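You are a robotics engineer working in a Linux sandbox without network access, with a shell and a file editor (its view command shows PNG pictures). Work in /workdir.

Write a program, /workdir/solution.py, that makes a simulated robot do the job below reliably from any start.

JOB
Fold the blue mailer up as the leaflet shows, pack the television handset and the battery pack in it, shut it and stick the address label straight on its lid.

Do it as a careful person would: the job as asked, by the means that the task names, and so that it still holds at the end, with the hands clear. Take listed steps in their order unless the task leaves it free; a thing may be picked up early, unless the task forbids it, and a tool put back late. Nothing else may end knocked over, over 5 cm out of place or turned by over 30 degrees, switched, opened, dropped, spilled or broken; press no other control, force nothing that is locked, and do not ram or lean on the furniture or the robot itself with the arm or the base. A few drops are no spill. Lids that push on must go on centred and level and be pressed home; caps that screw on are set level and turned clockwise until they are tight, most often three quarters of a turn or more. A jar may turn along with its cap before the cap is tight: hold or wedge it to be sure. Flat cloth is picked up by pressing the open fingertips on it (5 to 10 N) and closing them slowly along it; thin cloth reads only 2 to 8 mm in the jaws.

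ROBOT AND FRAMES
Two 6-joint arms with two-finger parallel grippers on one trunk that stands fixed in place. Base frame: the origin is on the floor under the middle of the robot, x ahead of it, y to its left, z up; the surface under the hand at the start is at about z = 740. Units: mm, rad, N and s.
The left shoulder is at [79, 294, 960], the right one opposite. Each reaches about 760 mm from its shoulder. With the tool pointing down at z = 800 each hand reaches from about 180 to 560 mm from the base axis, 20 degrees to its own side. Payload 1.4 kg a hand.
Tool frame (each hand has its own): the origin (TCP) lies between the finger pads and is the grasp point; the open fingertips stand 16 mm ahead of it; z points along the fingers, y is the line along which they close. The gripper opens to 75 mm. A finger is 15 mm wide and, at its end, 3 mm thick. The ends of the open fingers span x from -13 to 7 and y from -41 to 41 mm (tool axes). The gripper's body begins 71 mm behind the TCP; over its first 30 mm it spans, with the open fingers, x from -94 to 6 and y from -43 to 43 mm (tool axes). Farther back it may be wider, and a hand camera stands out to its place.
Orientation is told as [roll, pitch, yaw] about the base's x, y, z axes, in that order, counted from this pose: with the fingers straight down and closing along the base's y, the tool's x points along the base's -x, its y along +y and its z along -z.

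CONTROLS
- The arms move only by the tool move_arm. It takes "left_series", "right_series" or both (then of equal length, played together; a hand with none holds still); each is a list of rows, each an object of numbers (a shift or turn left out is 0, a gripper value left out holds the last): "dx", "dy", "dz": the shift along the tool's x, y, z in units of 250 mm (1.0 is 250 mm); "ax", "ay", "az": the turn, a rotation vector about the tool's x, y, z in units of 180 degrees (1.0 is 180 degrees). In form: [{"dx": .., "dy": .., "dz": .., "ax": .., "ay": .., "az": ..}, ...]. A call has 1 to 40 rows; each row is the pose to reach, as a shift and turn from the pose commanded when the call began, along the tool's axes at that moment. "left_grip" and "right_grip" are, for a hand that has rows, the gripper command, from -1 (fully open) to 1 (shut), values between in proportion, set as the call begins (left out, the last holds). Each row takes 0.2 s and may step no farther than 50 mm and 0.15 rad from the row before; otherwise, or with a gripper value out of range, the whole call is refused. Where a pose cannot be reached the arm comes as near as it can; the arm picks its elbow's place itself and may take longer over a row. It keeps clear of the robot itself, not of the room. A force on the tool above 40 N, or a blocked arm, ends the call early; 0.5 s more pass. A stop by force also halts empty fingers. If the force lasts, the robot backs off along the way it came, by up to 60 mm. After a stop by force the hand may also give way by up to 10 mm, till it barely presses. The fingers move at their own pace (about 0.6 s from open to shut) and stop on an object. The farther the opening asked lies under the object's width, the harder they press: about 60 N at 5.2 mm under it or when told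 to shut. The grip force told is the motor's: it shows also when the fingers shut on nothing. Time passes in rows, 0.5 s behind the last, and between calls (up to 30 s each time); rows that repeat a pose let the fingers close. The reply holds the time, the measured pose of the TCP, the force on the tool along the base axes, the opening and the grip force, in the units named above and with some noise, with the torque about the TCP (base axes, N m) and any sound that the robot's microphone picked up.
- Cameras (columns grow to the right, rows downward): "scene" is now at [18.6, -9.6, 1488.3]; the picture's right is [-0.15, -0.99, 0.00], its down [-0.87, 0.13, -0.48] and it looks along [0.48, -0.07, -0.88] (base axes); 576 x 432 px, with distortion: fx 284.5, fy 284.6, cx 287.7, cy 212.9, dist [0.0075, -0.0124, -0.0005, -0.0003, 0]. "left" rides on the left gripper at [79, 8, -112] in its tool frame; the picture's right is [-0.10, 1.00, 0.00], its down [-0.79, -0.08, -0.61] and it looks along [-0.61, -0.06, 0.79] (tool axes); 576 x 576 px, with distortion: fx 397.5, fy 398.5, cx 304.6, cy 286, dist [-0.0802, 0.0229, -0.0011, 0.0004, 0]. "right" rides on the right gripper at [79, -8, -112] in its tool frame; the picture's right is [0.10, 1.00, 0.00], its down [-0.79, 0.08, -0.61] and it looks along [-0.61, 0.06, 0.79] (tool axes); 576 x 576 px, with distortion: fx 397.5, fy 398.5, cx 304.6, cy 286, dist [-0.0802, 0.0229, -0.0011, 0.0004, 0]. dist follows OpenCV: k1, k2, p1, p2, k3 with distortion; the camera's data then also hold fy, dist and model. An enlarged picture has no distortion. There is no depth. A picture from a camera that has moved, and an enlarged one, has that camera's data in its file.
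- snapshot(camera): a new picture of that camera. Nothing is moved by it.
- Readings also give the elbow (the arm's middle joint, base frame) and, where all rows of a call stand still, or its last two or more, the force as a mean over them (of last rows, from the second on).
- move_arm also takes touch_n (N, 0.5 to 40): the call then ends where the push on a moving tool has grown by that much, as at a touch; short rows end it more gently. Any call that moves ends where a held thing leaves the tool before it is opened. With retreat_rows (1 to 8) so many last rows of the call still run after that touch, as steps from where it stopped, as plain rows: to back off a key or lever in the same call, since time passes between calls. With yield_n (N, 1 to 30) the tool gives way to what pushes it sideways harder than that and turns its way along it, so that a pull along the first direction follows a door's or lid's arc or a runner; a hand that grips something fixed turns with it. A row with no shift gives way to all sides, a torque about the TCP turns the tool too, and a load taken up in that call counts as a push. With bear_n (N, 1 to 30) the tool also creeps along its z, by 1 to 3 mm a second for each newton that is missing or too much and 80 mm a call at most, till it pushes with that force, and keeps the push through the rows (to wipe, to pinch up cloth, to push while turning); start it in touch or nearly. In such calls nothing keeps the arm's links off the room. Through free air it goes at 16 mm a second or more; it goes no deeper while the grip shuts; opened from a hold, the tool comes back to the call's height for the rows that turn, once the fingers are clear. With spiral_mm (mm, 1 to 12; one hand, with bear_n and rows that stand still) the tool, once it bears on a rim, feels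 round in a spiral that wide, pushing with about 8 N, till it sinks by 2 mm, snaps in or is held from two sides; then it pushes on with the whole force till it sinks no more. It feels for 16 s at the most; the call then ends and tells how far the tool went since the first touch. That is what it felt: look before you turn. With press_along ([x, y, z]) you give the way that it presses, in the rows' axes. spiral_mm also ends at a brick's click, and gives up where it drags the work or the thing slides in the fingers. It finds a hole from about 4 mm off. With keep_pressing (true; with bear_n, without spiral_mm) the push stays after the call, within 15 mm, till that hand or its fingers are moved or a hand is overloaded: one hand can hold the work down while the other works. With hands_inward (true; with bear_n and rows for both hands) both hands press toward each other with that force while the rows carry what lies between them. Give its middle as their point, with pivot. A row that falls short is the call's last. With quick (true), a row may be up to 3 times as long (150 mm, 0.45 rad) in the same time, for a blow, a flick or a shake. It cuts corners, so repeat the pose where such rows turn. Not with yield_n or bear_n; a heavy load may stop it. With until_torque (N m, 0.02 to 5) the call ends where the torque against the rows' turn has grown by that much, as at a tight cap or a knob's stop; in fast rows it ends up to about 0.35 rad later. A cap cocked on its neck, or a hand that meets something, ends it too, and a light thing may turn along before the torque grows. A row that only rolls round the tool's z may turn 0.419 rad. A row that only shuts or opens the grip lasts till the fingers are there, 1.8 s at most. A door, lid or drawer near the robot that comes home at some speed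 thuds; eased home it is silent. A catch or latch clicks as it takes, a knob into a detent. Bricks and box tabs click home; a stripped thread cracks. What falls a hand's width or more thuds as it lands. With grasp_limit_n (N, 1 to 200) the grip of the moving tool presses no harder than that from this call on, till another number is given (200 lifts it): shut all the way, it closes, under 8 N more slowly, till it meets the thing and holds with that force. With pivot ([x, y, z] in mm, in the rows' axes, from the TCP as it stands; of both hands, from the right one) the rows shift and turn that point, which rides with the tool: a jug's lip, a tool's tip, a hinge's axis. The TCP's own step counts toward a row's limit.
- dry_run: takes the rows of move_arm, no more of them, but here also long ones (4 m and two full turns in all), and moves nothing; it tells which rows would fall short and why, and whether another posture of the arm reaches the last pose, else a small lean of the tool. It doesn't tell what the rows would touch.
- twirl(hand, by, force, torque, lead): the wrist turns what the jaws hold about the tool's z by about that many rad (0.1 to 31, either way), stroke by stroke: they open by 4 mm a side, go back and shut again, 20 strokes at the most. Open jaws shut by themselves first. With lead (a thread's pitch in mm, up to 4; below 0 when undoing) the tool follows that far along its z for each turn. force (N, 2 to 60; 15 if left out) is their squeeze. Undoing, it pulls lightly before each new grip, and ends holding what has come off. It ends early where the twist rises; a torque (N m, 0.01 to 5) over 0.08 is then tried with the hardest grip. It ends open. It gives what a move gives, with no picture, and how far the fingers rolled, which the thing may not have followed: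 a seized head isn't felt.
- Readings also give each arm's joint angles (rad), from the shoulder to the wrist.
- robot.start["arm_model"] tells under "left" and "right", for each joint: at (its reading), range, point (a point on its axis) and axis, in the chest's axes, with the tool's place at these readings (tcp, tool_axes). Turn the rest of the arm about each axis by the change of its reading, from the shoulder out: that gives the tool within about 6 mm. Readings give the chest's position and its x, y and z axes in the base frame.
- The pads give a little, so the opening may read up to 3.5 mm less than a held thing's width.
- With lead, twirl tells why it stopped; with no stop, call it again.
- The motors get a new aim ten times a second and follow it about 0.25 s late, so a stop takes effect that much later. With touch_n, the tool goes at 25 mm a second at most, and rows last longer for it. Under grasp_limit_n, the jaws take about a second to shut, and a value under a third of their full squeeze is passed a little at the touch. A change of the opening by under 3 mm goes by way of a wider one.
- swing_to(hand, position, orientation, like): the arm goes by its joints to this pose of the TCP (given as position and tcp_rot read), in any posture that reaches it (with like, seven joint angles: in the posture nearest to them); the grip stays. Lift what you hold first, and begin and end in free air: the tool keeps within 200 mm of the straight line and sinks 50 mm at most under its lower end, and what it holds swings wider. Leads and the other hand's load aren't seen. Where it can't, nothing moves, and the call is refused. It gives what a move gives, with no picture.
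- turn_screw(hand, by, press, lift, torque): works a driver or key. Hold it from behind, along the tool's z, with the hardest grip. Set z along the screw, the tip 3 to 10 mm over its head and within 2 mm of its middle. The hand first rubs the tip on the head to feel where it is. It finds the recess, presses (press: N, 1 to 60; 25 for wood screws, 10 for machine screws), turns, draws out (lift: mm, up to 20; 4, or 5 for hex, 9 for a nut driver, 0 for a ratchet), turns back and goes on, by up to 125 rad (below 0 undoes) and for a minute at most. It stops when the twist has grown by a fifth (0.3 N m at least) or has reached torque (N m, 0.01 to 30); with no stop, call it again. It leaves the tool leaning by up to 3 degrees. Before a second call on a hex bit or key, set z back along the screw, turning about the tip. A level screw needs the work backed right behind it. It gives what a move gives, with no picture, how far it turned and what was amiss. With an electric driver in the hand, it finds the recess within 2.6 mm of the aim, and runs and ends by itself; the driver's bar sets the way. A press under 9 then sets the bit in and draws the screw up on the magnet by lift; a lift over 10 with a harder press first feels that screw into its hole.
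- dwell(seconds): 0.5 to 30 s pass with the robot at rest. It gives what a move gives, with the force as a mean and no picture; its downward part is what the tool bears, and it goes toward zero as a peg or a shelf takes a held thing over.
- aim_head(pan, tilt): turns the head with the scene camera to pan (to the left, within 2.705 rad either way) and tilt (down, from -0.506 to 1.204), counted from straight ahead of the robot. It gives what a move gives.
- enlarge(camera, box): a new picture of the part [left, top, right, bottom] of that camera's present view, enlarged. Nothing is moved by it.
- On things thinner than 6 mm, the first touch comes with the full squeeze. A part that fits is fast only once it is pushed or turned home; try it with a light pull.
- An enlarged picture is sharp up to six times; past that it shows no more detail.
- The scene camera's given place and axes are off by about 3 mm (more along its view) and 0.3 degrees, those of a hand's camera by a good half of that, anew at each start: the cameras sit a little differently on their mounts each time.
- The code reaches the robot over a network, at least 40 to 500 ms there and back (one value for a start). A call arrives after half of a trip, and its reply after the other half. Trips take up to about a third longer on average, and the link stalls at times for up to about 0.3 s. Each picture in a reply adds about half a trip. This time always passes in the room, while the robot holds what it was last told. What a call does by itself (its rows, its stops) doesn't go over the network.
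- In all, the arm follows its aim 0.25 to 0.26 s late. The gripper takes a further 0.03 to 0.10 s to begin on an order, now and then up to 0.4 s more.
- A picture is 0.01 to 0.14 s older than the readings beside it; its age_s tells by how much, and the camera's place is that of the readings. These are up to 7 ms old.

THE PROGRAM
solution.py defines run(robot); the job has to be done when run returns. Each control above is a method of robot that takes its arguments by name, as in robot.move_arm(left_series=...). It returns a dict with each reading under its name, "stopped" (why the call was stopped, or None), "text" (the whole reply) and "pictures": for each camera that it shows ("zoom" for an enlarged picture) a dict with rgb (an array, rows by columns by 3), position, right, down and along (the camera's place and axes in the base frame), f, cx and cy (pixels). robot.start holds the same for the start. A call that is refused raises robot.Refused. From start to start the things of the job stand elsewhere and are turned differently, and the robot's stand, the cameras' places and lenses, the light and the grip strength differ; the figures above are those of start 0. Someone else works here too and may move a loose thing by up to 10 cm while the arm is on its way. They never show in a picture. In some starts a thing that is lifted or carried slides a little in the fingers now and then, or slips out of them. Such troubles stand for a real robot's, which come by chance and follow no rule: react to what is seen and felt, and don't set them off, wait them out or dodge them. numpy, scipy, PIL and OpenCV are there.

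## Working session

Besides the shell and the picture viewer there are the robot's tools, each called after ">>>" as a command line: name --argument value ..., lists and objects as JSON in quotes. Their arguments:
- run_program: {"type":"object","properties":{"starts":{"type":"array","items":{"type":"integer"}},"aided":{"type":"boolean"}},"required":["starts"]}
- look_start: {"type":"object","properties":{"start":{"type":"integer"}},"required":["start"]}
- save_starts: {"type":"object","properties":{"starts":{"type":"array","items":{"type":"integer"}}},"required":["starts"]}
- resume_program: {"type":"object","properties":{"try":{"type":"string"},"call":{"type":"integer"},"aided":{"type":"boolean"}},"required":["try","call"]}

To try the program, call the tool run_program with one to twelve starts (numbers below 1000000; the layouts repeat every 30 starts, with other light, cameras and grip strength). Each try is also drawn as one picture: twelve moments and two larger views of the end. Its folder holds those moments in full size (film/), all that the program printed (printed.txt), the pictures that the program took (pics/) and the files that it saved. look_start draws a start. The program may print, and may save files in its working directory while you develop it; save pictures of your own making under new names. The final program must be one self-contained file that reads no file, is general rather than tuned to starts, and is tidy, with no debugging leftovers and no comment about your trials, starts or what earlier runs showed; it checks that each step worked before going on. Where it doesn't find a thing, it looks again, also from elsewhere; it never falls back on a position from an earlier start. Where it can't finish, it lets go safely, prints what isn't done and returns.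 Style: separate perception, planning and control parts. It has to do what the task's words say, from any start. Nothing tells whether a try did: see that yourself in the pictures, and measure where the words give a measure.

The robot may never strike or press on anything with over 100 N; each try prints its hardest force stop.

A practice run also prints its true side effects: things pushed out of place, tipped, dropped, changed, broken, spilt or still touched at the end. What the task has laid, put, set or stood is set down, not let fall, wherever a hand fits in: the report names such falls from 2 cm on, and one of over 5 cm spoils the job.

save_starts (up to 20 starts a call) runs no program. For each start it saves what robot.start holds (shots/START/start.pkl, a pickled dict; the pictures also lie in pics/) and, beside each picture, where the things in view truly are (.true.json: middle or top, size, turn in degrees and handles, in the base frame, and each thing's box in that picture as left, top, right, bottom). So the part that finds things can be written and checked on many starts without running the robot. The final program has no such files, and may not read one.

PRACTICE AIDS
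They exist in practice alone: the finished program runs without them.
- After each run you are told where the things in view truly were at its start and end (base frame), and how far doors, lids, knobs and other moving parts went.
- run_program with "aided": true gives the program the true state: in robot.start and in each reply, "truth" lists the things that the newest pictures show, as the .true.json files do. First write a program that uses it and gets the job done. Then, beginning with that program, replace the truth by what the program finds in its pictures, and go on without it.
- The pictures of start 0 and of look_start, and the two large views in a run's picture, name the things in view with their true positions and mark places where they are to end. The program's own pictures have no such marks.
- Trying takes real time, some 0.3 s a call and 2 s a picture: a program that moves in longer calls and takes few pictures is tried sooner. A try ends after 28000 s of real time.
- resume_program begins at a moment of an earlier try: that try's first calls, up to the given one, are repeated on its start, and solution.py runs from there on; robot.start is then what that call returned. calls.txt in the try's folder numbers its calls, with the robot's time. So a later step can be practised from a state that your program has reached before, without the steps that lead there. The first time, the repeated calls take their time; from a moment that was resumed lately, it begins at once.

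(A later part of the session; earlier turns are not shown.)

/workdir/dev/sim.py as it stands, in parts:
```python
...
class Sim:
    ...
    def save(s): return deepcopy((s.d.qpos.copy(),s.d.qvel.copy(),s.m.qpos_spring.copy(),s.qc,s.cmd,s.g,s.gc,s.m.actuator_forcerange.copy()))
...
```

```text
truly, at the end (base frame, mm): blue mailer middle [390.0, 15.0, 741.0], turned -90.0 degrees; address label middle [388.0, -8.0, 802.0], turned -91.0 degrees; label feeder middle [443.0, -474.0, 777.0], turned -95.0 degrees; blue mailer left wall top middle [391.0, 110.0, 803.0], turned to 85.1 degrees (shut 90.0, open 0.0); blue mailer right wall top middle [389.0, -80.0, 803.0], turned to 82.3 degrees (shut 90.0, open 0.0); blue mailer left front ear middle [358.0, 111.0, 773.0], turned to 89.4 degrees (shut 90.0, open 0.0); blue mailer right front ear middle [356.0, -80.0, 773.0], turned to 89.4 degrees (shut 90.0, open 0.0); blue mailer right outer wall middle [389.0, -83.0, 772.0], turned to 89.6 degrees (shut 90.0, open 0.0); blue mailer left outer wall middle [391.0, 114.0, 772.0], turned to 89.6 degrees (shut 90.0, open 0.0); blue mailer right inner wall middle [390.0, -76.0, 773.0], turned to 97.0 degrees (shut 90.0, open 0.0); blue mailer left inner wall middle [391.0, 107.0, 773.0], turned to 94.2 degrees (shut 90.0, open 0.0); blue mailer left lid wing middle [392.0, 102.0, 778.0], turned to 91.0 degrees (shut 90.0, open 0.0); blue mailer right lid wing middle [390.0, -71.0, 778.0], turned to 93.0 degrees (shut 90.0, open 0.0); blue mailer front wall middle [333.0, 16.0, 772.0], turned to 83.6 degrees (shut 90.0, open 0.0); blue mailer tuck flap middle [339.0, 16.0, 771.0], turned to 88.2 degrees (shut 90.0, open 0.0); blue mailer lid middle [391.0, 15.0, 800.0],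 turned to 91.3 degrees (shut 90.0, open 0.0)
truly, parts that move: blue mailer right front ear turns from 90 (shut) to 0 (open) degrees: -0 at the start, -5.2 to 150.3 on the way, 89.4 at the end; blue mailer right outer wall turns from 90 (shut) to 0 (open) degrees: -0 at the start, -0.1 to 91.7 on the way, 89.6 at the end; blue mailer right wall top turns from 90 (shut) to 0 (open) degrees: 0 at the start, 0 to 89.9 on the way, 82.3 at the end; blue mailer right inner wall turns from 90 (shut) to 0 (open) degrees: 0 at the start, 0 to 110.5 on the way, 97 at the end; blue mailer front wall turns from 90 (shut) to 0 (open) degrees: 0 at the start, 0 to 137.4 on the way, 83.6 at the end; blue mailer left front ear turns from 90 (shut) to 0 (open) degrees: -0 at the start, -5.2 to 150 on the way, 89.4 at the end; blue mailer right back ear turns from 90 (shut) to 0 (open) degrees: 0 at the start, -25.5 to 148.7 on the way, 89.5 at the end; blue mailer back wall turns from 90 (shut) to 0 (open) degrees: -0 at the start, -0 to 145.6 on the way, 91.2 at the end
Done; the label is 0 degrees off straight.

start 126: the program ran to its end; ended at 1399 s after 511 calls; force stops 0; side effects: none; picture: runs/094_start126/film.png
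truly, at the start (base frame, mm): blue mailer middle [367.0, 11.0, 741.0], turned -106.0 degrees; television handset middle [347.0, 368.0, 749.0], turned 106.0 degrees; blue mailer inside top [371.0, 10.0, 743.0], turned -106.0 degrees; battery pack middle [528.0, 411.0, 748.0], turned -6.0 degrees; address label middle [428.0, -281.0, 815.0], turned -106.0 degrees; label feeder middle [467.0, -292.0, 777.0], turned -106.0 degrees; blue mailer right inner wall middle [314.0, -178.0, 741.0], turned to 0.0 degrees (shut 90.0, open 0.0); blue mailer right wall top middle [323.0, -146.0, 741.0], turned to 0.0 degrees (shut 90.0, open 0.0); blue mailer right outer wall middle [332.0, -113.0, 741.0], turned to -0.0 degrees (shut 90.0, open 0.0); blue mailer right back ear middle [415.0, -126.0, 741.0], turned to 0.0 degrees (shut 90.0, open 0.0); blue mailer right front ear middle [255.0, -81.0, 741.0], turned to -0.0 degrees (shut 90.0, open 0.0); blue mailer right lid wing middle [499.0, -139.0, 741.0], turned to 0.0 degrees (shut 90.0, open 0.0)
truly, at the end (base frame, mm): blue mailer middle [397.0, 9.0, 741.0], turned -91.0 degrees; address label middle [395.0, -14.0, 802.0], turned -91.0 degrees; label feeder middle [467.0, -292.0, 777.0], turned -106.0 degrees; blue mailer left wall top middle [399.0, 104.0, 803.0], turned to 84.1 degrees (shut 90.0, open 0.0); blue mailer right wall top middle [395.0, -86.0, 803.0], turned to 85.1 degrees (shut 90.0, open 0.0); blue mailer left front ear middle [366.0, 105.0, 773.0], turned to 89.4 degrees (shut 90.0, open 0.0); blue mailer right front ear middle [361.0, -85.0, 773.0], turned to 89.4 degrees (shut 90.0, open 0.0); blue mailer left outer wall middle [399.0, 108.0, 772.0], turned to 89.6 degrees (shut 90.0, open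 0.0); blue mailer left inner wall middle [399.0, 100.0, 773.0], turned to 95.2 degrees (shut 90.0, open 0.0); blue mailer right outer wall middle [395.0, -89.0, 772.0], turned to 89.6 degrees (shut 90.0, open 0.0); blue mailer left lid wing middle [400.0, 95.0, 778.0], turned to 93.0 degrees (shut 90.0, open 0.0); blue mailer right inner wall middle [395.0, -82.0, 773.0], turned to 94.2 degrees (shut 90.0, open 0.0); blue mailer right lid wing middle [396.0, -76.0, 778.0], turned to 94.1 degrees (shut 90.0, open 0.0); blue mailer front wall middle [340.0, 10.0, 772.0], turned to 83.4 degrees (shut 90.0, open 0.0); blue mailer tuck flap middle [346.0, 10.0, 771.0], turned to 88.1 degrees (shut 90.0, open 0.0); blue mailer lid middle [397.0, 9.0, 800.0], turned to 91.3 degrees (shut 90.0, open 0.0)
truly, parts that move: blue mailer right inner wall turns from 90 (shut) to 0 (open) degrees: 0 at the start, 0 to 110.3 on the way, 94.2 at the end; blue mailer right wall top turns from 90 (shut) to 0 (open) degrees: 0 at the start, 0 to 88.9 on the way, 85.1 at the end; blue mailer right outer wall turns from 90 (shut) to 0 (open) degrees: -0 at the start, -0.1 to 91.7 on the way, 89.6 at the end; blue mailer right back ear turns from 90 (shut) to 0 (open) degrees: 0 at the start, -26.1 to 149.1 on the way, 89.5 at the end; blue mailer right front ear turns from 90 (shut) to 0 (open) degrees: -0 at the start, -8.5 to 149.6 on the way, 89.4 at the end; blue mailer right lid wing turns from 90 (shut) to 0 (open) degrees: 0 at the start, 0 to 167 on the way, 94.1 at the end; blue mailer left front ear turns from 90 (shut) to 0 (open) degrees: -0 at the start, -8.5 to 150 on the way, 89.4 at the end; blue mailer left inner wall turns from 90 (shut) to 0 (open) degrees: 0 at the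 start, 0 to 110.9 on the way, 95.2 at the end
Done; the label is 1 degrees off straight.

start 127: the program ran to its end; ended at 1114 s after 495 calls; force stops 0; side effects: none; picture: runs/094_start127/film.png
truly, at the start (base frame, mm): blue mailer middle [387.0, -64.0, 741.0], turned -100.0 degrees; television handset middle [358.0, 300.0, 749.0], turned 136.0 degrees; blue mailer inside top [391.0, -65.0, 743.0], turned -100.0 degrees; battery pack middle [279.0, 124.0, 748.0], turned 176.0 degrees; address label middle [358.0, -464.0, 815.0], turned -115.0 degrees; blue mailer left front ear middle [326.0, 67.0, 741.0], turned to -0.0 degrees (shut 90.0, open 0.0); blue mailer front wall middle [304.0, -50.0, 741.0], turned to 0.0 degrees (shut 90.0, open 0.0); blue mailer left outer wall middle [409.0, 63.0, 741.0], turned to -0.0 degrees (shut 90.0, open 0.0); blue mailer left wall top middle [415.0, 96.0, 741.0], turned to 0.0 degrees (shut 90.0, open 0.0); blue mailer right front ear middle [285.0, -167.0, 741.0], turned to -0.0 degrees (shut 90.0, open 0.0); blue mailer left inner wall middle [421.0, 129.0, 741.0], turned to 0.0 degrees (shut 90.0, open 0.0); blue mailer right outer wall middle [365.0, -191.0, 741.0], turned to -0.0 degrees (shut 90.0, open 0.0); blue mailer right wall top middle [359.0, -225.0, 741.0], turned to 0.0 degrees (shut 90.0, open 0.0); blue mailer right inner wall middle [353.0, -257.0, 741.0], turned to 0.0 degrees (shut 90.0, open 0.0); blue mailer left back ear middle [489.0, 38.0, 741.0], turned to 0.0 degrees (shut 90.0, open 0.0); blue mailer right back ear middle [448.0, -196.0, 741.0], turned to 0.0 degrees (shut 90.0, open 0.0)
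truly, at the end (base frame, mm): blue mailer middle [387.0, 11.0, 741.0], turned -91.0 degrees; address label middle [392.0, -13.0, 802.0], turned -92.0 degrees; label feeder middle [395.0, -482.0, 777.0], turned -115.0 degrees; blue mailer right wall top middle [385.0, -84.0, 803.0], turned to 84.3 degrees (shut 90.0, open 0.0); blue mailer left wall top middle [389.0, 106.0, 803.0], turned to 83.4 degrees (shut 90.0, open 0.0); blue mailer left front ear middle [355.0, 107.0, 773.0], turned to 89.4 degrees (shut 90.0, open 0.0); blue mailer right front ear middle [351.0, -83.0, 773.0], turned to 89.7 degrees (shut 90.0, open 0.0); blue mailer right outer wall middle [385.0, -88.0, 772.0], turned to 89.6 degrees (shut 90.0, open 0.0); blue mailer left outer wall middle [389.0, 109.0, 772.0], turned to 89.6 degrees (shut 90.0, open 0.0); blue mailer right inner wall middle [385.0, -80.0, 773.0], turned to 95.0 degrees (shut 90.0, open 0.0); blue mailer left inner wall middle [389.0, 102.0, 773.0], turned to 95.9 degrees (shut 90.0, open 0.0); blue mailer right lid wing middle [386.0, -75.0, 778.0], turned to 91.7 degrees (shut 90.0, open 0.0); blue mailer left lid wing middle [390.0, 95.0, 778.0], turned to 97.0 degrees (shut 90.0, open 0.0); blue mailer front wall middle [330.0, 12.0, 772.0], turned to 83.3 degrees (shut 90.0, open 0.0); blue mailer tuck flap middle [336.0, 12.0, 771.0], turned to 88.1 degrees (shut 90.0, open 0.0); blue mailer lid middle [387.0, 11.0, 800.0], turned to 91.3 degrees (shut 90.0, open 0.0)
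truly, parts that move: blue mailer left front ear turns from 90 (shut) to 0 (open) degrees: -0 at the start, -8.3 to 150.6 on the way, 89.4 at the end; blue mailer front wall turns from 90 (shut) to 0 (open) degrees: 0 at the start, 0 to 138.9 on the way, 83.3 at the end; blue mailer left outer wall turns from 90 (shut) to 0 (open) degrees: -0 at the start, -0.1 to 92 on the way, 89.6 at the end; blue mailer left wall top turns from 90 (shut) to 0 (open) degrees: 0 at the start, 0 to 87.5 on the way, 83.4 at the end; blue mailer right front ear turns from 90 (shut) to 0 (open) degrees: -0 at the start, -8.3 to 150.1 on the way, 89.7 at the end; blue mailer left inner wall turns from 90 (shut) to 0 (open) degrees: 0 at the start, 0 to 111.2 on the way, 95.9 at the end; blue mailer right outer wall turns from 90 (shut) to 0 (open) degrees: -0 at the start, -0.1 to 91.7 on the way, 89.6 at the end; blue mailer right wall top turns from 90 (shut) to 0 (open) degrees: 0 at the start, 0 to 87 on the way, 84.3 at the end
Done; the label is 0 degrees off straight.

start 128: the program ran to its end; ended at 1383 s after 528 calls; force stops 0; side effects: none; picture: runs/094_start128/film.png
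truly, at the start (base frame, mm): blue mailer middle [360.0, 8.0, 741.0], turned -119.0 degrees; television handset middle [320.0, 468.0, 749.0], turned 167.0 degrees; blue mailer inside top [363.0, 6.0, 743.0], turned -119.0 degrees; battery pack middle [576.0, 234.0, 748.0], turned -147.0 degrees; address label middle [361.0, -296.0, 815.0], turned -107.0 degrees; blue mailer left front ear middle [344.0, 152.0, 741.0], turned to -0.0 degrees (shut 90.0, open 0.0); blue mailer left wall top middle [439.0, 150.0, 741.0], turned to 0.0 degrees (shut 90.0, open 0.0); blue mailer left outer wall middle [422.0, 121.0, 741.0], turned to -0.0 degrees (shut 90.0, open 0.0); blue mailer left inner wall middle [455.0, 179.0, 741.0], turned to 0.0 degrees (shut 90.0, open 0.0); blue mailer right outer wall middle [297.0, -105.0, 741.0], turned to -0.0 degrees (shut 90.0, open 0.0); blue mailer right front ear middle [229.0, -56.0, 741.0], turned to -0.0 degrees (shut 90.0, open 0.0); blue mailer front wall middle [286.0, 49.0, 741.0], turned to 0.0 degrees (shut 90.0, open 0.0); blue mailer right wall top middle [281.0, -135.0, 741.0], turned to 0.0 degrees (shut 90.0, open 0.0); blue mailer right inner wall middle [265.0, -164.0, 741.0], turned to 0.0 degrees (shut 90.0, open 0.0); blue mailer right back ear middle [375.0, -136.0, 741.0], turned to 0.0 degrees (shut 90.0, open 0.0); blue mailer left back ear middle [490.0, 71.0, 741.0], turned to 0.0 degrees (shut 90.0, open 0.0)
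truly, at the end (base frame, mm): blue mailer middle [386.0, 22.0, 741.0], turned -89.0 degrees; address label middle [388.0, -1.0, 802.0], turned -89.0 degrees; label feeder middle [400.0, -308.0, 777.0], turned -107.0 degrees; blue mailer left wall top middle [385.0, 118.0, 803.0], turned to 85.3 degrees (shut 90.0, open 0.0); blue mailer right wall top middle [387.0, -73.0, 803.0], turned to 86.6 degrees (shut 90.0, open 0.0); blue mailer left front ear middle [351.0, 117.0, 773.0], turned to 89.4 degrees (shut 90.0, open 0.0); blue mailer right front ear middle [354.0, -73.0, 773.0], turned to 89.4 degrees (shut 90.0, open 0.0); blue mailer left outer wall middle [384.0, 121.0, 772.0], turned to 89.6 degrees (shut 90.0, open 0.0); blue mailer right outer wall middle [387.0, -76.0, 772.0], turned to 89.6 degrees (shut 90.0, open 0.0); blue mailer left inner wall middle [385.0, 114.0, 773.0], turned to 94.0 degrees (shut 90.0, open 0.0); blue mailer left lid wing middle [386.0, 108.0, 778.0], turned to 92.2 degrees (shut 90.0, open 0.0); blue mailer right inner wall middle [387.0, -69.0, 773.0], turned to 92.7 degrees (shut 90.0, open 0.0); blue mailer right lid wing middle [388.0, -62.0, 778.0], turned to 96.3 degrees (shut 90.0, open 0.0); blue mailer front wall middle [329.0, 22.0, 772.0], turned to 83.7 degrees (shut 90.0, open 0.0); blue mailer lid middle [386.0, 22.0, 800.0], turned to 91.3 degrees (shut 90.0, open 0.0); blue mailer tuck flap middle [334.0, 22.0, 771.0], turned to 88.2 degrees (shut 90.0, open 0.0)
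truly, parts that move: blue mailer left front ear turns from 90 (shut) to 0 (open) degrees: -0 at the start, -9.8 to 149.8 on the way, 89.4 at the end; blue mailer left wall top turns from 90 (shut) to 0 (open) degrees: 0 at the start, 0 to 89.7 on the way, 85.3 at the end; blue mailer left outer wall turns from 90 (shut) to 0 (open) degrees: -0 at the start, -0.1 to 91.5 on the way, 89.6 at the end; blue mailer left inner wall turns from 90 (shut) to 0 (open) degrees: 0 at the start, 0 to 110.9 on the way, 94 at the end; blue mailer right outer wall turns from 90 (shut) to 0 (open) degrees: -0 at the start, -0.1 to 91.5 on the way, 89.6 at the end; blue mailer right front ear turns from 90 (shut) to 0 (open) degrees: -0 at the start, -9.8 to 149.5 on the way, 89.4 at the end; blue mailer front wall turns from 90 (shut) to 0 (open) degrees: 0 at the start, 0 to 139.6 on the way, 83.7 at the end; blue mailer right wall top turns from 90 (shut) to 0 (open) degrees: 0 at the start, 0 to 89 on the way, 86.6 at the end
Done; the label is 0 degrees off straight.

start 129: the program ran to its end; ended at 1168 s after 539 calls; force stops 0; side effects: none; picture: runs/094_start129/film.png
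truly, at the start (base frame, mm): blue mailer middle [277.0, -177.0, 741.0], turned -111.0 degrees; television handset middle [372.0, 304.0, 749.0], turned -107.0 degrees; blue mailer inside top [280.0, -179.0, 743.0], turned -111.0 degrees; battery pack middle [513.0, 99.0, 748.0], turned 63.0 degrees; address label middle [348.0, -474.0, 815.0], turned -86.0 degrees; blue mailer right back ear middle [311.0, -318.0, 741.0], turned to 0.0 degrees (shut 90.0, open 0.0); blue mailer right lid wing middle [393.0, -341.0, 741.0], turned to 0.0 degrees (shut 90.0, open 0.0); blue mailer left inner wall middle [348.0, 5.0, 741.0], turned to 0.0 degrees (shut 90.0, open 0.0); blue mailer left front ear middle [243.0, -37.0, 741.0], turned to -0.0 degrees (shut 90.0, open 0.0); blue mailer left wall top middle [336.0, -26.0, 741.0], turned to 0.0 degrees (shut 90.0, open 0.0); blue mailer back wall middle [356.0, -208.0, 741.0], turned to -0.0 degrees (shut 90.0, open 0.0); blue mailer lid middle [433.0, -239.0, 741.0], turned to -0.0 degrees (shut 90.0, open 0.0); label feeder middle [388.0, -471.0, 777.0], turned -86.0 degrees; blue mailer left outer wall middle [324.0, -57.0, 741.0], turned to -0.0 degrees (shut 90.0, open 0.0); blue mailer right outer wall middle [230.0, -298.0, 741.0], turned to -0.0 degrees (shut 90.0, open 0.0); blue mailer right wall top middle [217.0, -329.0, 741.0], turned to 0.0 degrees (shut 90.0, open 0.0)
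truly, at the end (base frame, mm): blue mailer middle [395.0, -25.0, 741.0], turned -66.0 degrees; address label middle [399.0, -49.0, 802.0], turned -67.0 degrees; label feeder middle [388.0, -471.0, 777.0], turned -86.0 degrees; blue mailer right front ear middle [402.0, -126.0, 773.0], turned to 89.4 degrees (shut 90.0, open 0.0); blue mailer right wall top middle [433.0, -113.0, 803.0], turned to 84.0 degrees (shut 90.0, open 0.0); blue mailer left wall top middle [357.0, 62.0, 803.0], turned to 84.6 degrees (shut 90.0, open 0.0); blue mailer right outer wall middle [435.0, -116.0, 772.0], turned to 89.6 degrees (shut 90.0, open 0.0); blue mailer right lid wing middle [430.0, -104.0, 778.0], turned to 92.4 degrees (shut 90.0, open 0.0); blue mailer right inner wall middle [432.0, -109.0, 773.0], turned to 95.3 degrees (shut 90.0, open 0.0); blue mailer left outer wall middle [355.0, 65.0, 772.0], turned to 89.6 degrees (shut 90.0, open 0.0); blue mailer left front ear middle [326.0, 48.0, 773.0], turned to 89.4 degrees (shut 90.0, open 0.0); blue mailer left inner wall middle [358.0, 58.0, 773.0], turned to 94.7 degrees (shut 90.0, open 0.0); blue mailer left lid wing middle [361.0, 54.0, 778.0], turned to 92.8 degrees (shut 90.0, open 0.0); blue mailer front wall middle [342.0, -48.0, 772.0], turned to 83.6 degrees (shut 90.0, open 0.0); blue mailer tuck flap middle [348.0, -46.0, 771.0], turned to 88.2 degrees (shut 90.0, open 0.0); blue mailer lid middle [395.0, -25.0, 800.0], turned to 91.3 degrees (shut 90.0, open 0.0)
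truly, parts that move: blue mailer right back ear turns from 90 (shut) to 0 (open) degrees: 0 at the start, -23.1 to 149.1 on the way, 89.5 at the end; blue mailer right lid wing turns from 90 (shut) to 0 (open) degrees: 0 at the start, 0 to 166.7 on the way, 92.4 at the end; blue mailer left inner wall turns from 90 (shut) to 0 (open) degrees: 0 at the start, 0 to 111 on the way, 94.7 at the end; blue mailer left front ear turns from 90 (shut) to 0 (open) degrees: -0 at the start, -9.6 to 150.3 on the way, 89.4 at the end; blue mailer left wall top turns from 90 (shut) to 0 (open) degrees: 0 at the start, -0.5 to 89.4 on the way, 84.6 at the end; blue mailer back wall turns from 90 (shut) to 0 (open) degrees: -0 at the start, -0.1 to 144.7 on the way, 90.6 at the end; blue mailer lid turns from 90 (shut) to 0 (open) degrees: -0 at the start, -59 to 92 on the way, 91.3 at the end; blue mailer left outer wall turns from 90 (shut) to 0 (open) degrees: -0 at the start, -0.1 to 91.3 on the way, 89.6 at the end
Done; the label is 0 degrees off straight.

start 130: the program ran to its end; ended at 1349 s after 543 calls; force stops 1, the hardest at 40 N; side effects: none; picture: runs/094_start130/film.png
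truly, at the start (base frame, mm): blue mailer middle [383.0, -67.0, 741.0], turned -113.0 degrees; television handset middle [292.0, 161.0, 749.0], turned 113.0 degrees; blue mailer inside top [387.0, -68.0, 743.0], turned -113.0 degrees; battery pack middle [402.0, 254.0, 748.0], turned 79.0 degrees; address label middle [412.0, -429.0, 815.0], turned -83.0 degrees; blue mailer right outer wall middle [332.0, -185.0, 741.0], turned to -0.0 degrees (shut 90.0, open 0.0); blue mailer right wall top middle [319.0, -216.0, 741.0], turned to 0.0 degrees (shut 90.0, open 0.0); blue mailer right back ear middle [413.0, -208.0, 741.0], turned to 0.0 degrees (shut 90.0, open 0.0); blue mailer left front ear middle [354.0, 75.0, 741.0], turned to -0.0 degrees (shut 90.0, open 0.0); blue mailer right inner wall middle [306.0, -247.0, 741.0], turned to 0.0 degrees (shut 90.0, open 0.0); blue mailer right front ear middle [260.0, -143.0, 741.0], turned to -0.0 degrees (shut 90.0, open 0.0); blue mailer back wall middle [461.0, -100.0, 741.0], turned to -0.0 degrees (shut 90.0, open 0.0); blue mailer left wall top middle [448.0, 83.0, 741.0], turned to 0.0 degrees (shut 90.0, open 0.0); blue mailer left outer wall middle [434.0, 52.0, 741.0], turned to -0.0 degrees (shut 90.0, open 0.0); blue mailer front wall middle [306.0, -33.0, 741.0], turned to 0.0 degrees (shut 90.0, open 0.0); blue mailer right lid wing middle [494.0, -233.0, 741.0], turned to 0.0 degrees (shut 90.0, open 0.0)
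truly, at the end (base frame, mm): blue mailer middle [397.0, -23.0, 741.0], turned -64.0 degrees; address label middle [406.0, -46.0, 802.0], turned -64.0 degrees; label feeder middle [453.0, -424.0, 777.0], turned -83.0 degrees; blue mailer right front ear middle [409.0, -123.0, 773.0], turned to 89.8 degrees (shut 90.0, open 0.0); blue mailer right wall top middle [439.0, -109.0, 803.0], turned to 82.5 degrees (shut 90.0, open 0.0); blue mailer left wall top middle [356.0, 62.0, 803.0], turned to 84.7 degrees (shut 90.0, open 0.0); blue mailer right outer wall middle [441.0, -112.0, 772.0], turned to 89.6 degrees (shut 90.0, open 0.0); blue mailer right lid wing middle [436.0, -100.0, 778.0], turned to 92.4 degrees (shut 90.0, open 0.0); blue mailer right inner wall middle [438.0, -105.0, 773.0], turned to 96.7 degrees (shut 90.0, open 0.0); blue mailer left outer wall middle [354.0, 65.0, 772.0], turned to 89.6 degrees (shut 90.0, open 0.0); blue mailer front wall middle [346.0, -48.0, 772.0], turned to 83.1 degrees (shut 90.0, open 0.0); blue mailer tuck flap middle [351.0, -46.0, 771.0], turned to 88.1 degrees (shut 90.0, open 0.0); blue mailer left inner wall middle [357.0, 59.0, 773.0], turned to 94.6 degrees (shut 90.0, open 0.0); blue mailer left front ear middle [325.0, 47.0, 773.0], turned to 89.9 degrees (shut 90.0, open 0.0); blue mailer left lid wing middle [361.0, 54.0, 778.0], turned to 93.5 degrees (shut 90.0, open 0.0); blue mailer lid middle [398.0, -23.0, 800.0], turned to 91.3 degrees (shut 90.0, open 0.0)
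truly, parts that move: blue mailer right outer wall turns from 90 (shut) to 0 (open) degrees: -0 at the start, -0.1 to 91.5 on the way, 89.6 at the end; blue mailer right wall top turns from 90 (shut) to 0 (open) degrees: 0 at the start, 0 to 88.6 on the way, 82.5 at the end; blue mailer right back ear turns from 90 (shut) to 0 (open) degrees: 0 at the start, -22.3 to 149 on the way, 89.5 at the end; blue mailer left front ear turns from 90 (shut) to 0 (open) degrees: -0 at the start, -9 to 149.7 on the way, 89.9 at the end; blue mailer right inner wall turns from 90 (shut) to 0 (open) degrees: 0 at the start, 0 to 112.1 on the way, 96.7 at the end; blue mailer right front ear turns from 90 (shut) to 0 (open) degrees: -0 at the start, -9 to 150.2 on the way, 89.8 at the end; blue mailer back wall turns from 90 (shut) to 0 (open) degrees: -0 at the start, -0 to 144.4 on the way, 90.8 at the end; blue mailer left wall top turns from 90 (shut) to 0 (open) degrees: 0 at the start, 0 to 88.6 on the way, 84.7 at the end
Trying to tuck the lid in: stopped in row 9 (right hand): the force on the tool passed its limit at 40 N (the readings are from after the stop); the commanded pose is now the measured one.
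Done; the label is 1 degrees off straight.

start 131: the program ran to its end; ended at 1278 s after 548 calls; force stops 0; side effects: none; picture: runs/094_start131/film.png
truly, at the start (base frame, mm): blue mailer middle [263.0, -158.0, 741.0], turned -75.0 degrees; television handset middle [308.0, 177.0, 749.0], turned -165.0 degrees; blue mailer inside top [267.0, -157.0, 743.0], turned -75.0 degrees; battery pack middle [457.0, 99.0, 748.0], turned -8.0 degrees; address label middle [382.0, -522.0, 815.0], turned -57.0 degrees; blue mailer left back ear middle [311.0, -21.0, 741.0], turned to 0.0 degrees (shut 90.0, open 0.0); blue mailer left wall top middle [220.0, -1.0, 741.0], turned to 0.0 degrees (shut 90.0, open 0.0); blue mailer left inner wall middle [211.0, 32.0, 741.0], turned to 0.0 degrees (shut 90.0, open 0.0); blue mailer left outer wall middle [229.0, -33.0, 741.0], turned to -0.0 degrees (shut 90.0, open 0.0); blue mailer left lid wing middle [396.0, -8.0, 741.0], turned to 0.0 degrees (shut 90.0, open 0.0); blue mailer back wall middle [344.0, -135.0, 741.0], turned to -0.0 degrees (shut 90.0, open 0.0); blue mailer right outer wall middle [297.0, -282.0, 741.0], turned to -0.0 degrees (shut 90.0, open 0.0); blue mailer lid middle [424.0, -113.0, 741.0], turned to -0.0 degrees (shut 90.0, open 0.0); blue mailer right wall top middle [306.0, -315.0, 741.0], turned to 0.0 degrees (shut 90.0, open 0.0); blue mailer right back ear middle [374.0, -250.0, 741.0], turned to 0.0 degrees (shut 90.0, open 0.0); blue mailer right inner wall middle [315.0, -347.0, 741.0], turned to 0.0 degrees (shut 90.0, open 0.0)
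truly, at the end (base frame, mm): blue mailer middle [405.0, -19.0, 741.0], turned -63.0 degrees; address label middle [414.0, -39.0, 802.0], turned -63.0 degrees; label feeder middle [416.0, -500.0, 777.0], turned -57.0 degrees; blue mailer right front ear middle [418.0, -119.0, 773.0], turned to 89.4 degrees (shut 90.0, open 0.0); blue mailer right wall top middle [448.0, -104.0, 803.0], turned to 83.4 degrees (shut 90.0, open 0.0); blue mailer left wall top middle [362.0, 66.0, 803.0], turned to 85.4 degrees (shut 90.0, open 0.0); blue mailer right outer wall middle [449.0, -107.0, 772.0], turned to 89.6 degrees (shut 90.0, open 0.0); blue mailer right lid wing middle [444.0, -95.0, 778.0], turned to 93.5 degrees (shut 90.0, open 0.0); blue mailer right inner wall middle [446.0, -100.0, 773.0], turned to 95.9 degrees (shut 90.0, open 0.0); blue mailer left outer wall middle [360.0, 69.0, 772.0], turned to 89.6 degrees (shut 90.0, open 0.0); blue mailer front wall middle [354.0, -45.0, 772.0], turned to 83.5 degrees (shut 90.0, open 0.0); blue mailer left inner wall middle [363.0, 63.0, 773.0], turned to 93.9 degrees (shut 90.0, open 0.0); blue mailer left front ear middle [332.0, 51.0, 773.0], turned to 89.4 degrees (shut 90.0, open 0.0); blue mailer left lid wing middle [367.0, 58.0, 778.0], turned to 92.4 degrees (shut 90.0, open 0.0); blue mailer tuck flap middle [359.0, -42.0, 771.0], turned to 88.1 degrees (shut 90.0, open 0.0); blue mailer lid middle [405.0, -19.0, 800.0], turned to 91.3 degrees (shut 90.0, open 0.0)
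truly, parts that move: blue mailer left back ear turns from 90 (shut) to 0 (open) degrees: 0 at the start, -11.9 to 149.3 on the way, 89.5 at the end; blue mailer left wall top turns from 90 (shut) to 0 (open) degrees: 0 at the start, 0 to 89.3 on the way, 85.4 at the end; blue mailer left inner wall turns from 90 (shut) to 0 (open) degrees: 0 at the start, -0.1 to 110.4 on the way, 93.9 at the end; blue mailer left outer wall turns from 90 (shut) to 0 (open) degrees: -0 at the start, -0.1 to 91.8 on the way, 89.6 at the end; blue mailer left lid wing turns from 90 (shut) to 0 (open) degrees: 0 at the start, 0 to 169.6 on the way, 92.4 at the end; blue mailer back wall turns from 90 (shut) to 0 (open) degrees: -0 at the start, -0 to 145.6 on the way, 91.2 at the end; blue mailer right outer wall turns from 90 (shut) to 0 (open) degrees: -0 at the start, -0.1 to 91.3 on the way, 89.6 at the end; blue mailer lid turns from 90 (shut) to 0 (open) degrees: -0 at the start, -59.2 to 91.6 on the way, 91.3 at the end
Trying to pack the television handset: stopped in row 8 (left hand): the held thing left the tool; the commanded pose is now the measured one.
Done; the label is 0 degrees off straight.
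```

```bash
cd /workdir; cmp solution.py runs/094_start131/solution.py && echo "same file as tried"; python3 - <<'EOF'
from PIL import Image, ImageDraw
import glob, numpy as np
N=[111,141,122,123,124,125,126,127,128,129,130,131]
A=Image.new('RGB',(1720,990)); B=Image.new('RGB',(1720,990))
for i,n in enumerate(N):
    Z=sorted(glob.glob(f'runs/094_start{n}/pics/*_zoom.png'),key=lambda f:int(f.split('/')[-1].split('_')[0]))
    def yellow(f):
        a=np.asarray(Image.open(f).convert('RGB')).astype(float)+4
        return ((a[...,0]>2.0*a[...,2])&(a[...,1]>1.6*a[...,2])&(a[...,1]>.68*a[...,0])&(a[...,0]>70)).sum()
    k=next(k for k in range(len(Z)-1,0,-1) if yellow(Z[k])>250)
    for S,f in ((A,Z[k-1]),(B,Z[-1])):
        im=Image.open(f).convert('RGB'); im.thumbnail((430,330)); ImageDraw.Draw(im).text((4,4),f"{n} {f.split('/')[-1]}",fill='red'); S.paste(im,(i%4*430,i//4*330))
A.save('pics/packed094.png'); B.save('pics/ends094.png')
EOF
grep -n -i -E "DEV|truth|open\(|pickle|trial|start [0-9]|earlier run|debug" solution.py; grep -n "print(" solution.py; python3 /tmp/lint.py
```

```text
same file as tried
398:    def misfit(trial):
399:        off = ((picture.moved(trial).project(points) - targets) * normals).sum(1)
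400:        return np.r_[off, trial / scale / 40]
561:                trial = score(best + move)
562:                if trial > value:
563:                    best, value = best + move, trial
1349:        trials = [middle.axes.T @ vec(overhang - nearer, -y * side, CARD) for y in range(135, 60, -5)]
1350:        points[side] = next((p for p in trials if inside[int(p[0]) + 300, int(p[1]) + 300]),
1351:                            trials[-1])
2561:                print(f"Trying to {step.name}: {setback}.")
2591:                print(f"Trying again: {setback}.")
2623:        print(f"Done; the label is {abs(job.label.yaw):.0f} degrees off straight.")
2625:        print(f"Giving up, as {setback}. Not done: {', '.join(undone)}.")
unused ['run']
attrs only stored set()
undefined set()
long [] False 2629
```

View /workdir/pics/packed094.png

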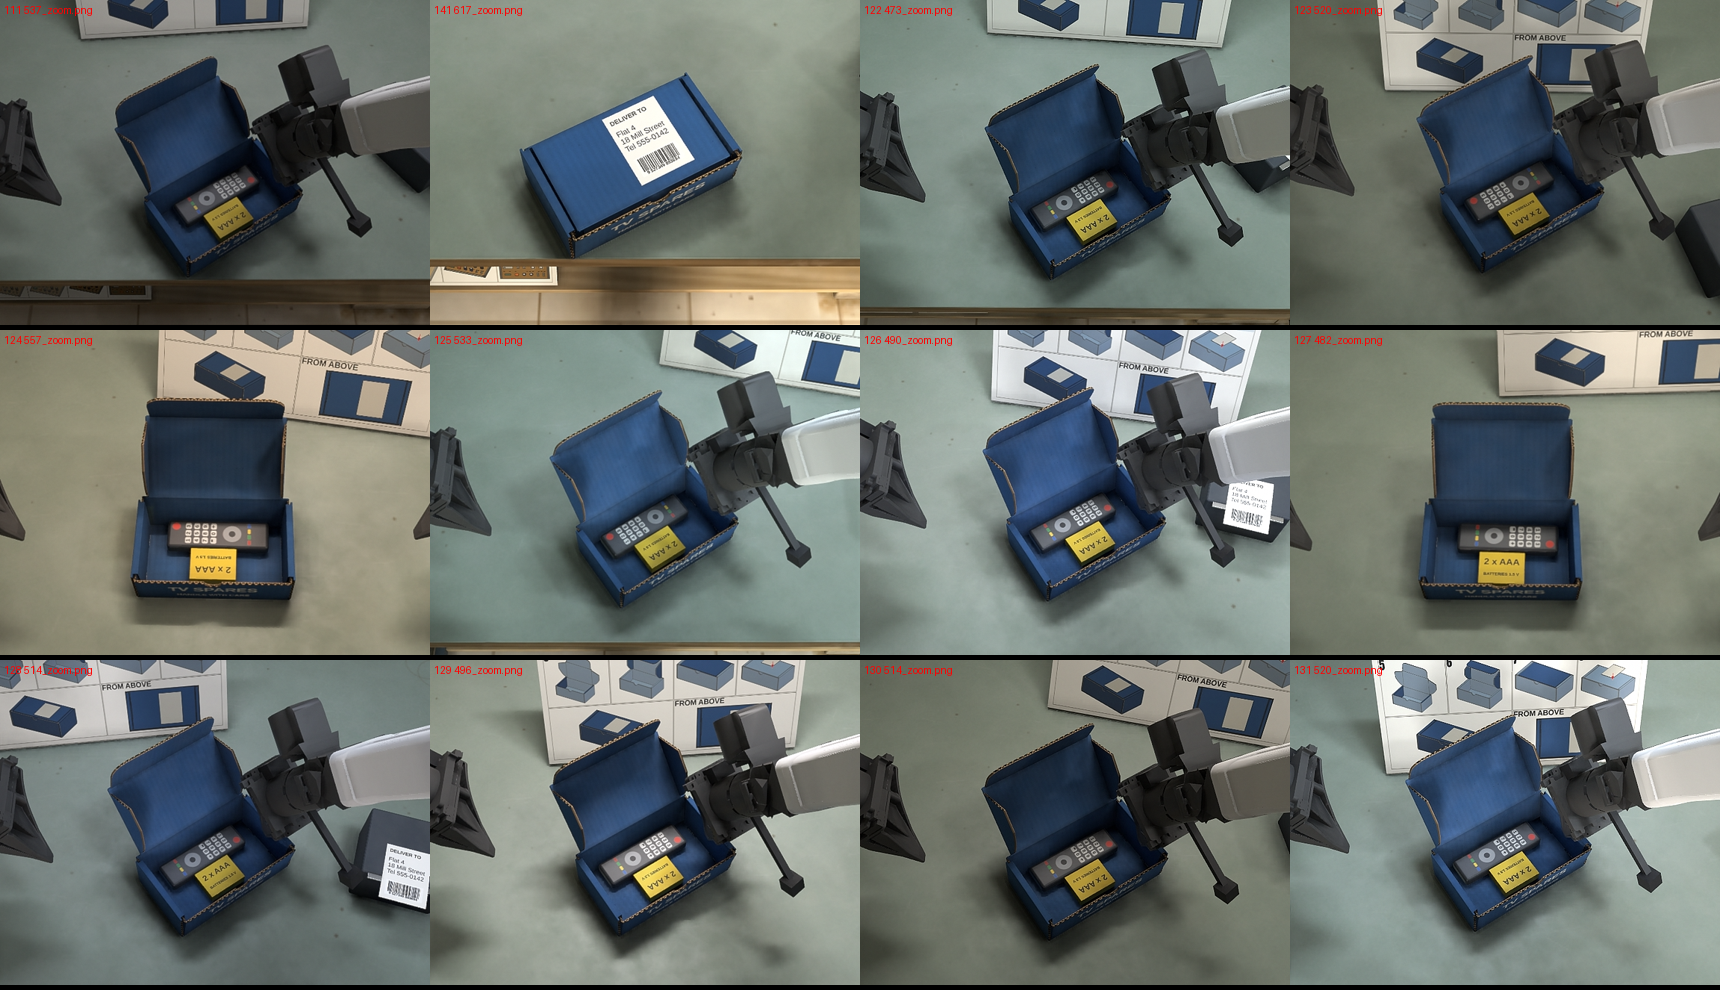

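View /workdir/pics/ends094.png

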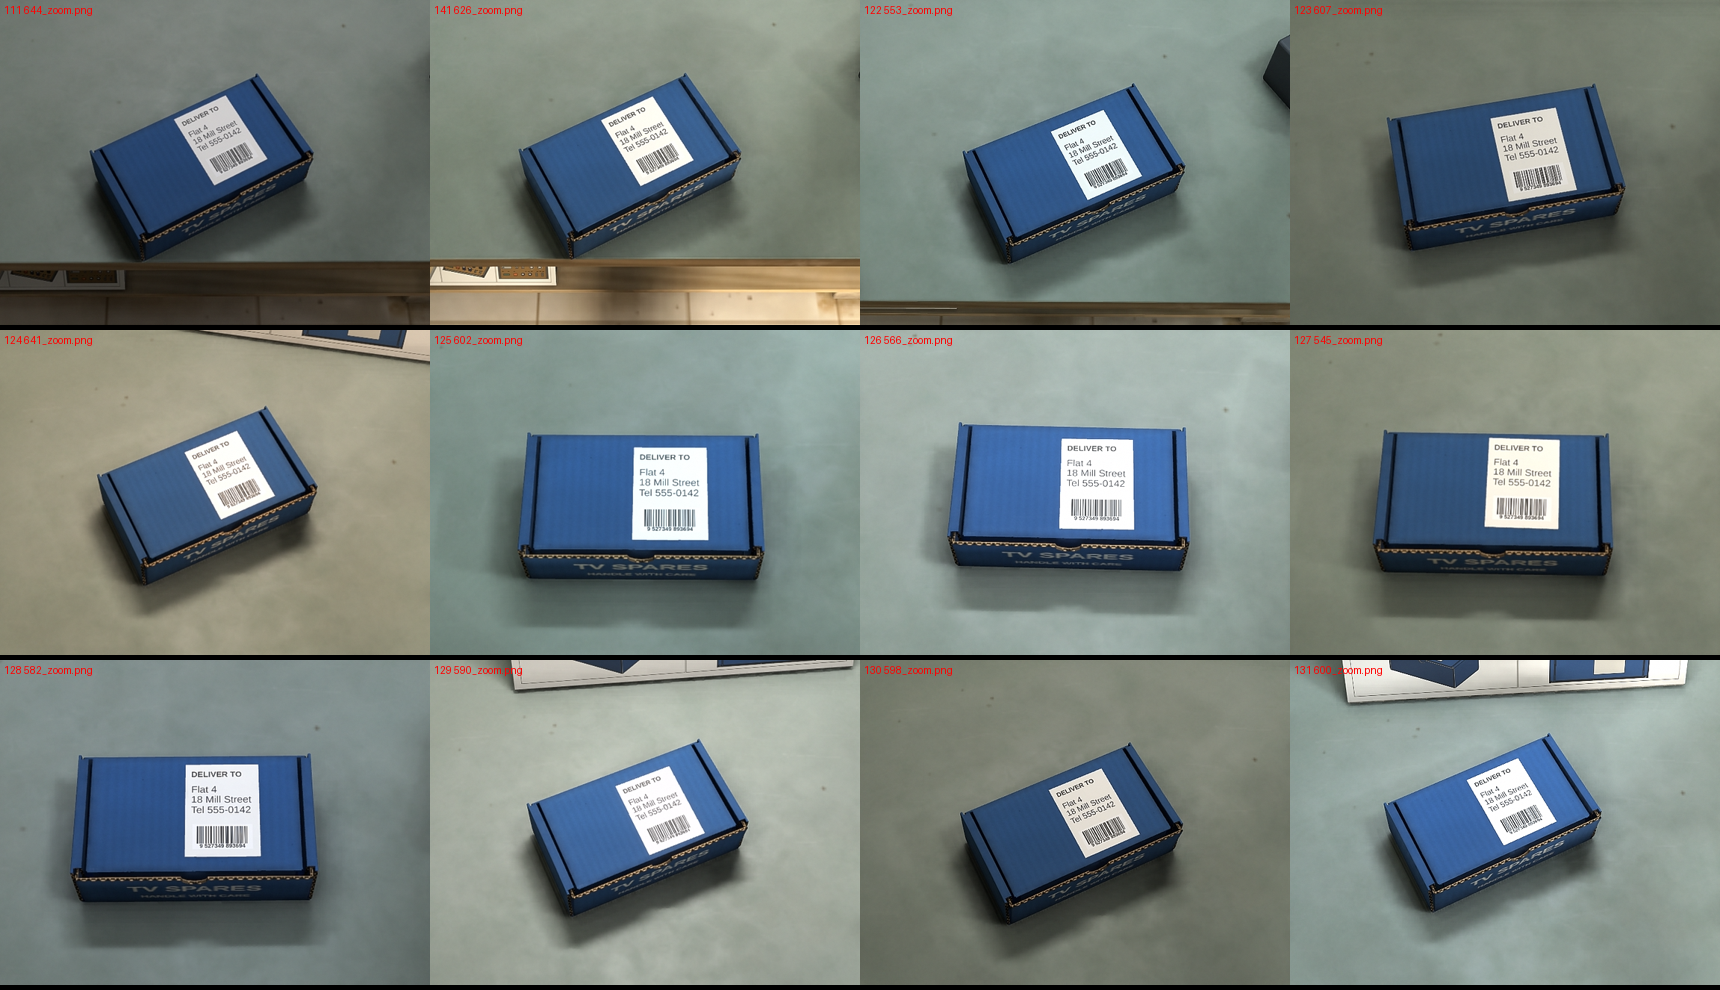

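```bash
cd /workdir; python3 - <<'EOF'
from PIL import Image, ImageDraw
import glob
Z=sorted(glob.glob('runs/094_start141/pics/*_zoom.png'),key=lambda f:int(f.split('/')[-1].split('_')[0]))[-12:]
S=Image.new('RGB',(1400,810))
for i,f in enumerate(Z):
    im=Image.open(f).convert('RGB'); im.thumbnail((350,270)); ImageDraw.Draw(im).text((4,4),f.split('/')[-1],fill='red'); S.paste(im,(i%4*350,i//4*270))
S.save('pics/s141.png')
EOF
cmp solution.py bak/final_094.py && echo final
```

```text
final
```

View /workdir/pics/s141.png

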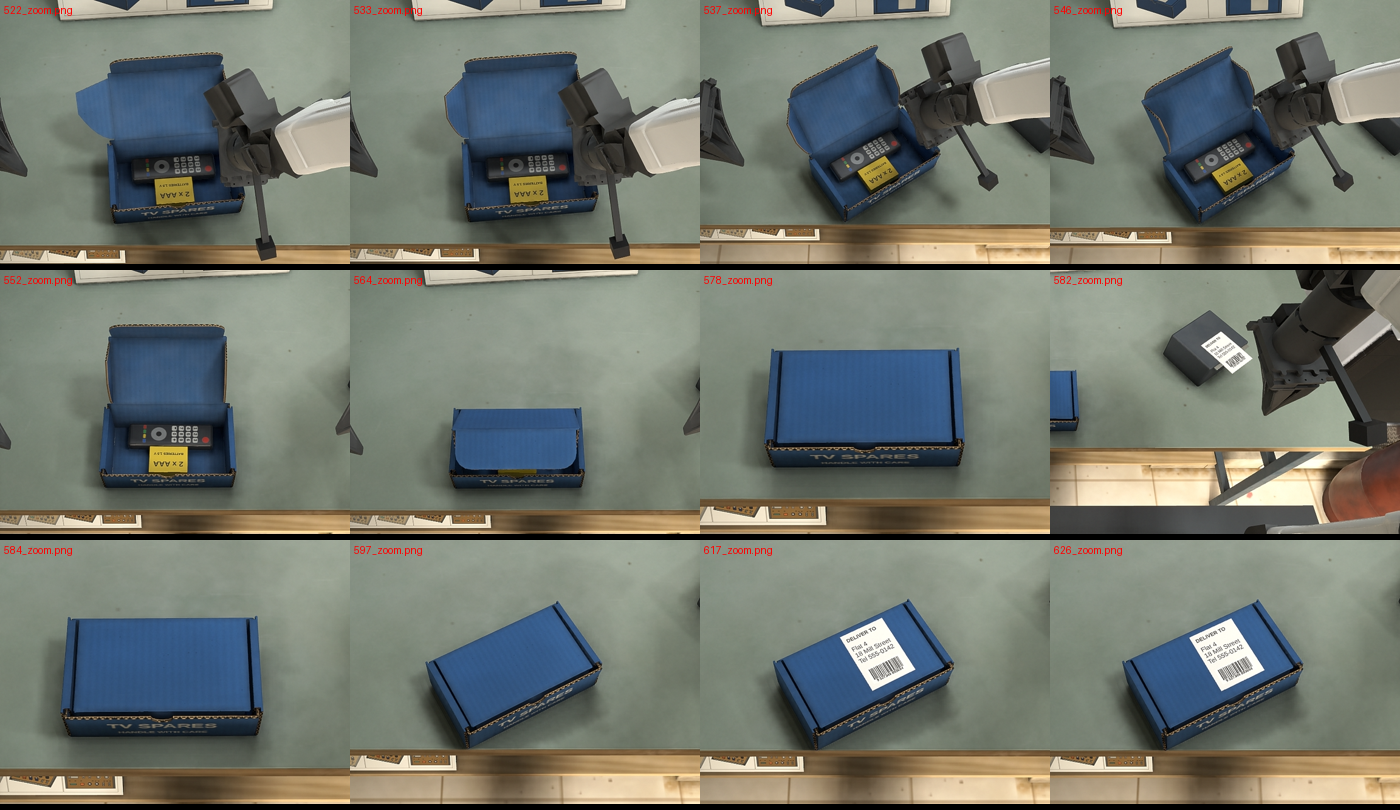

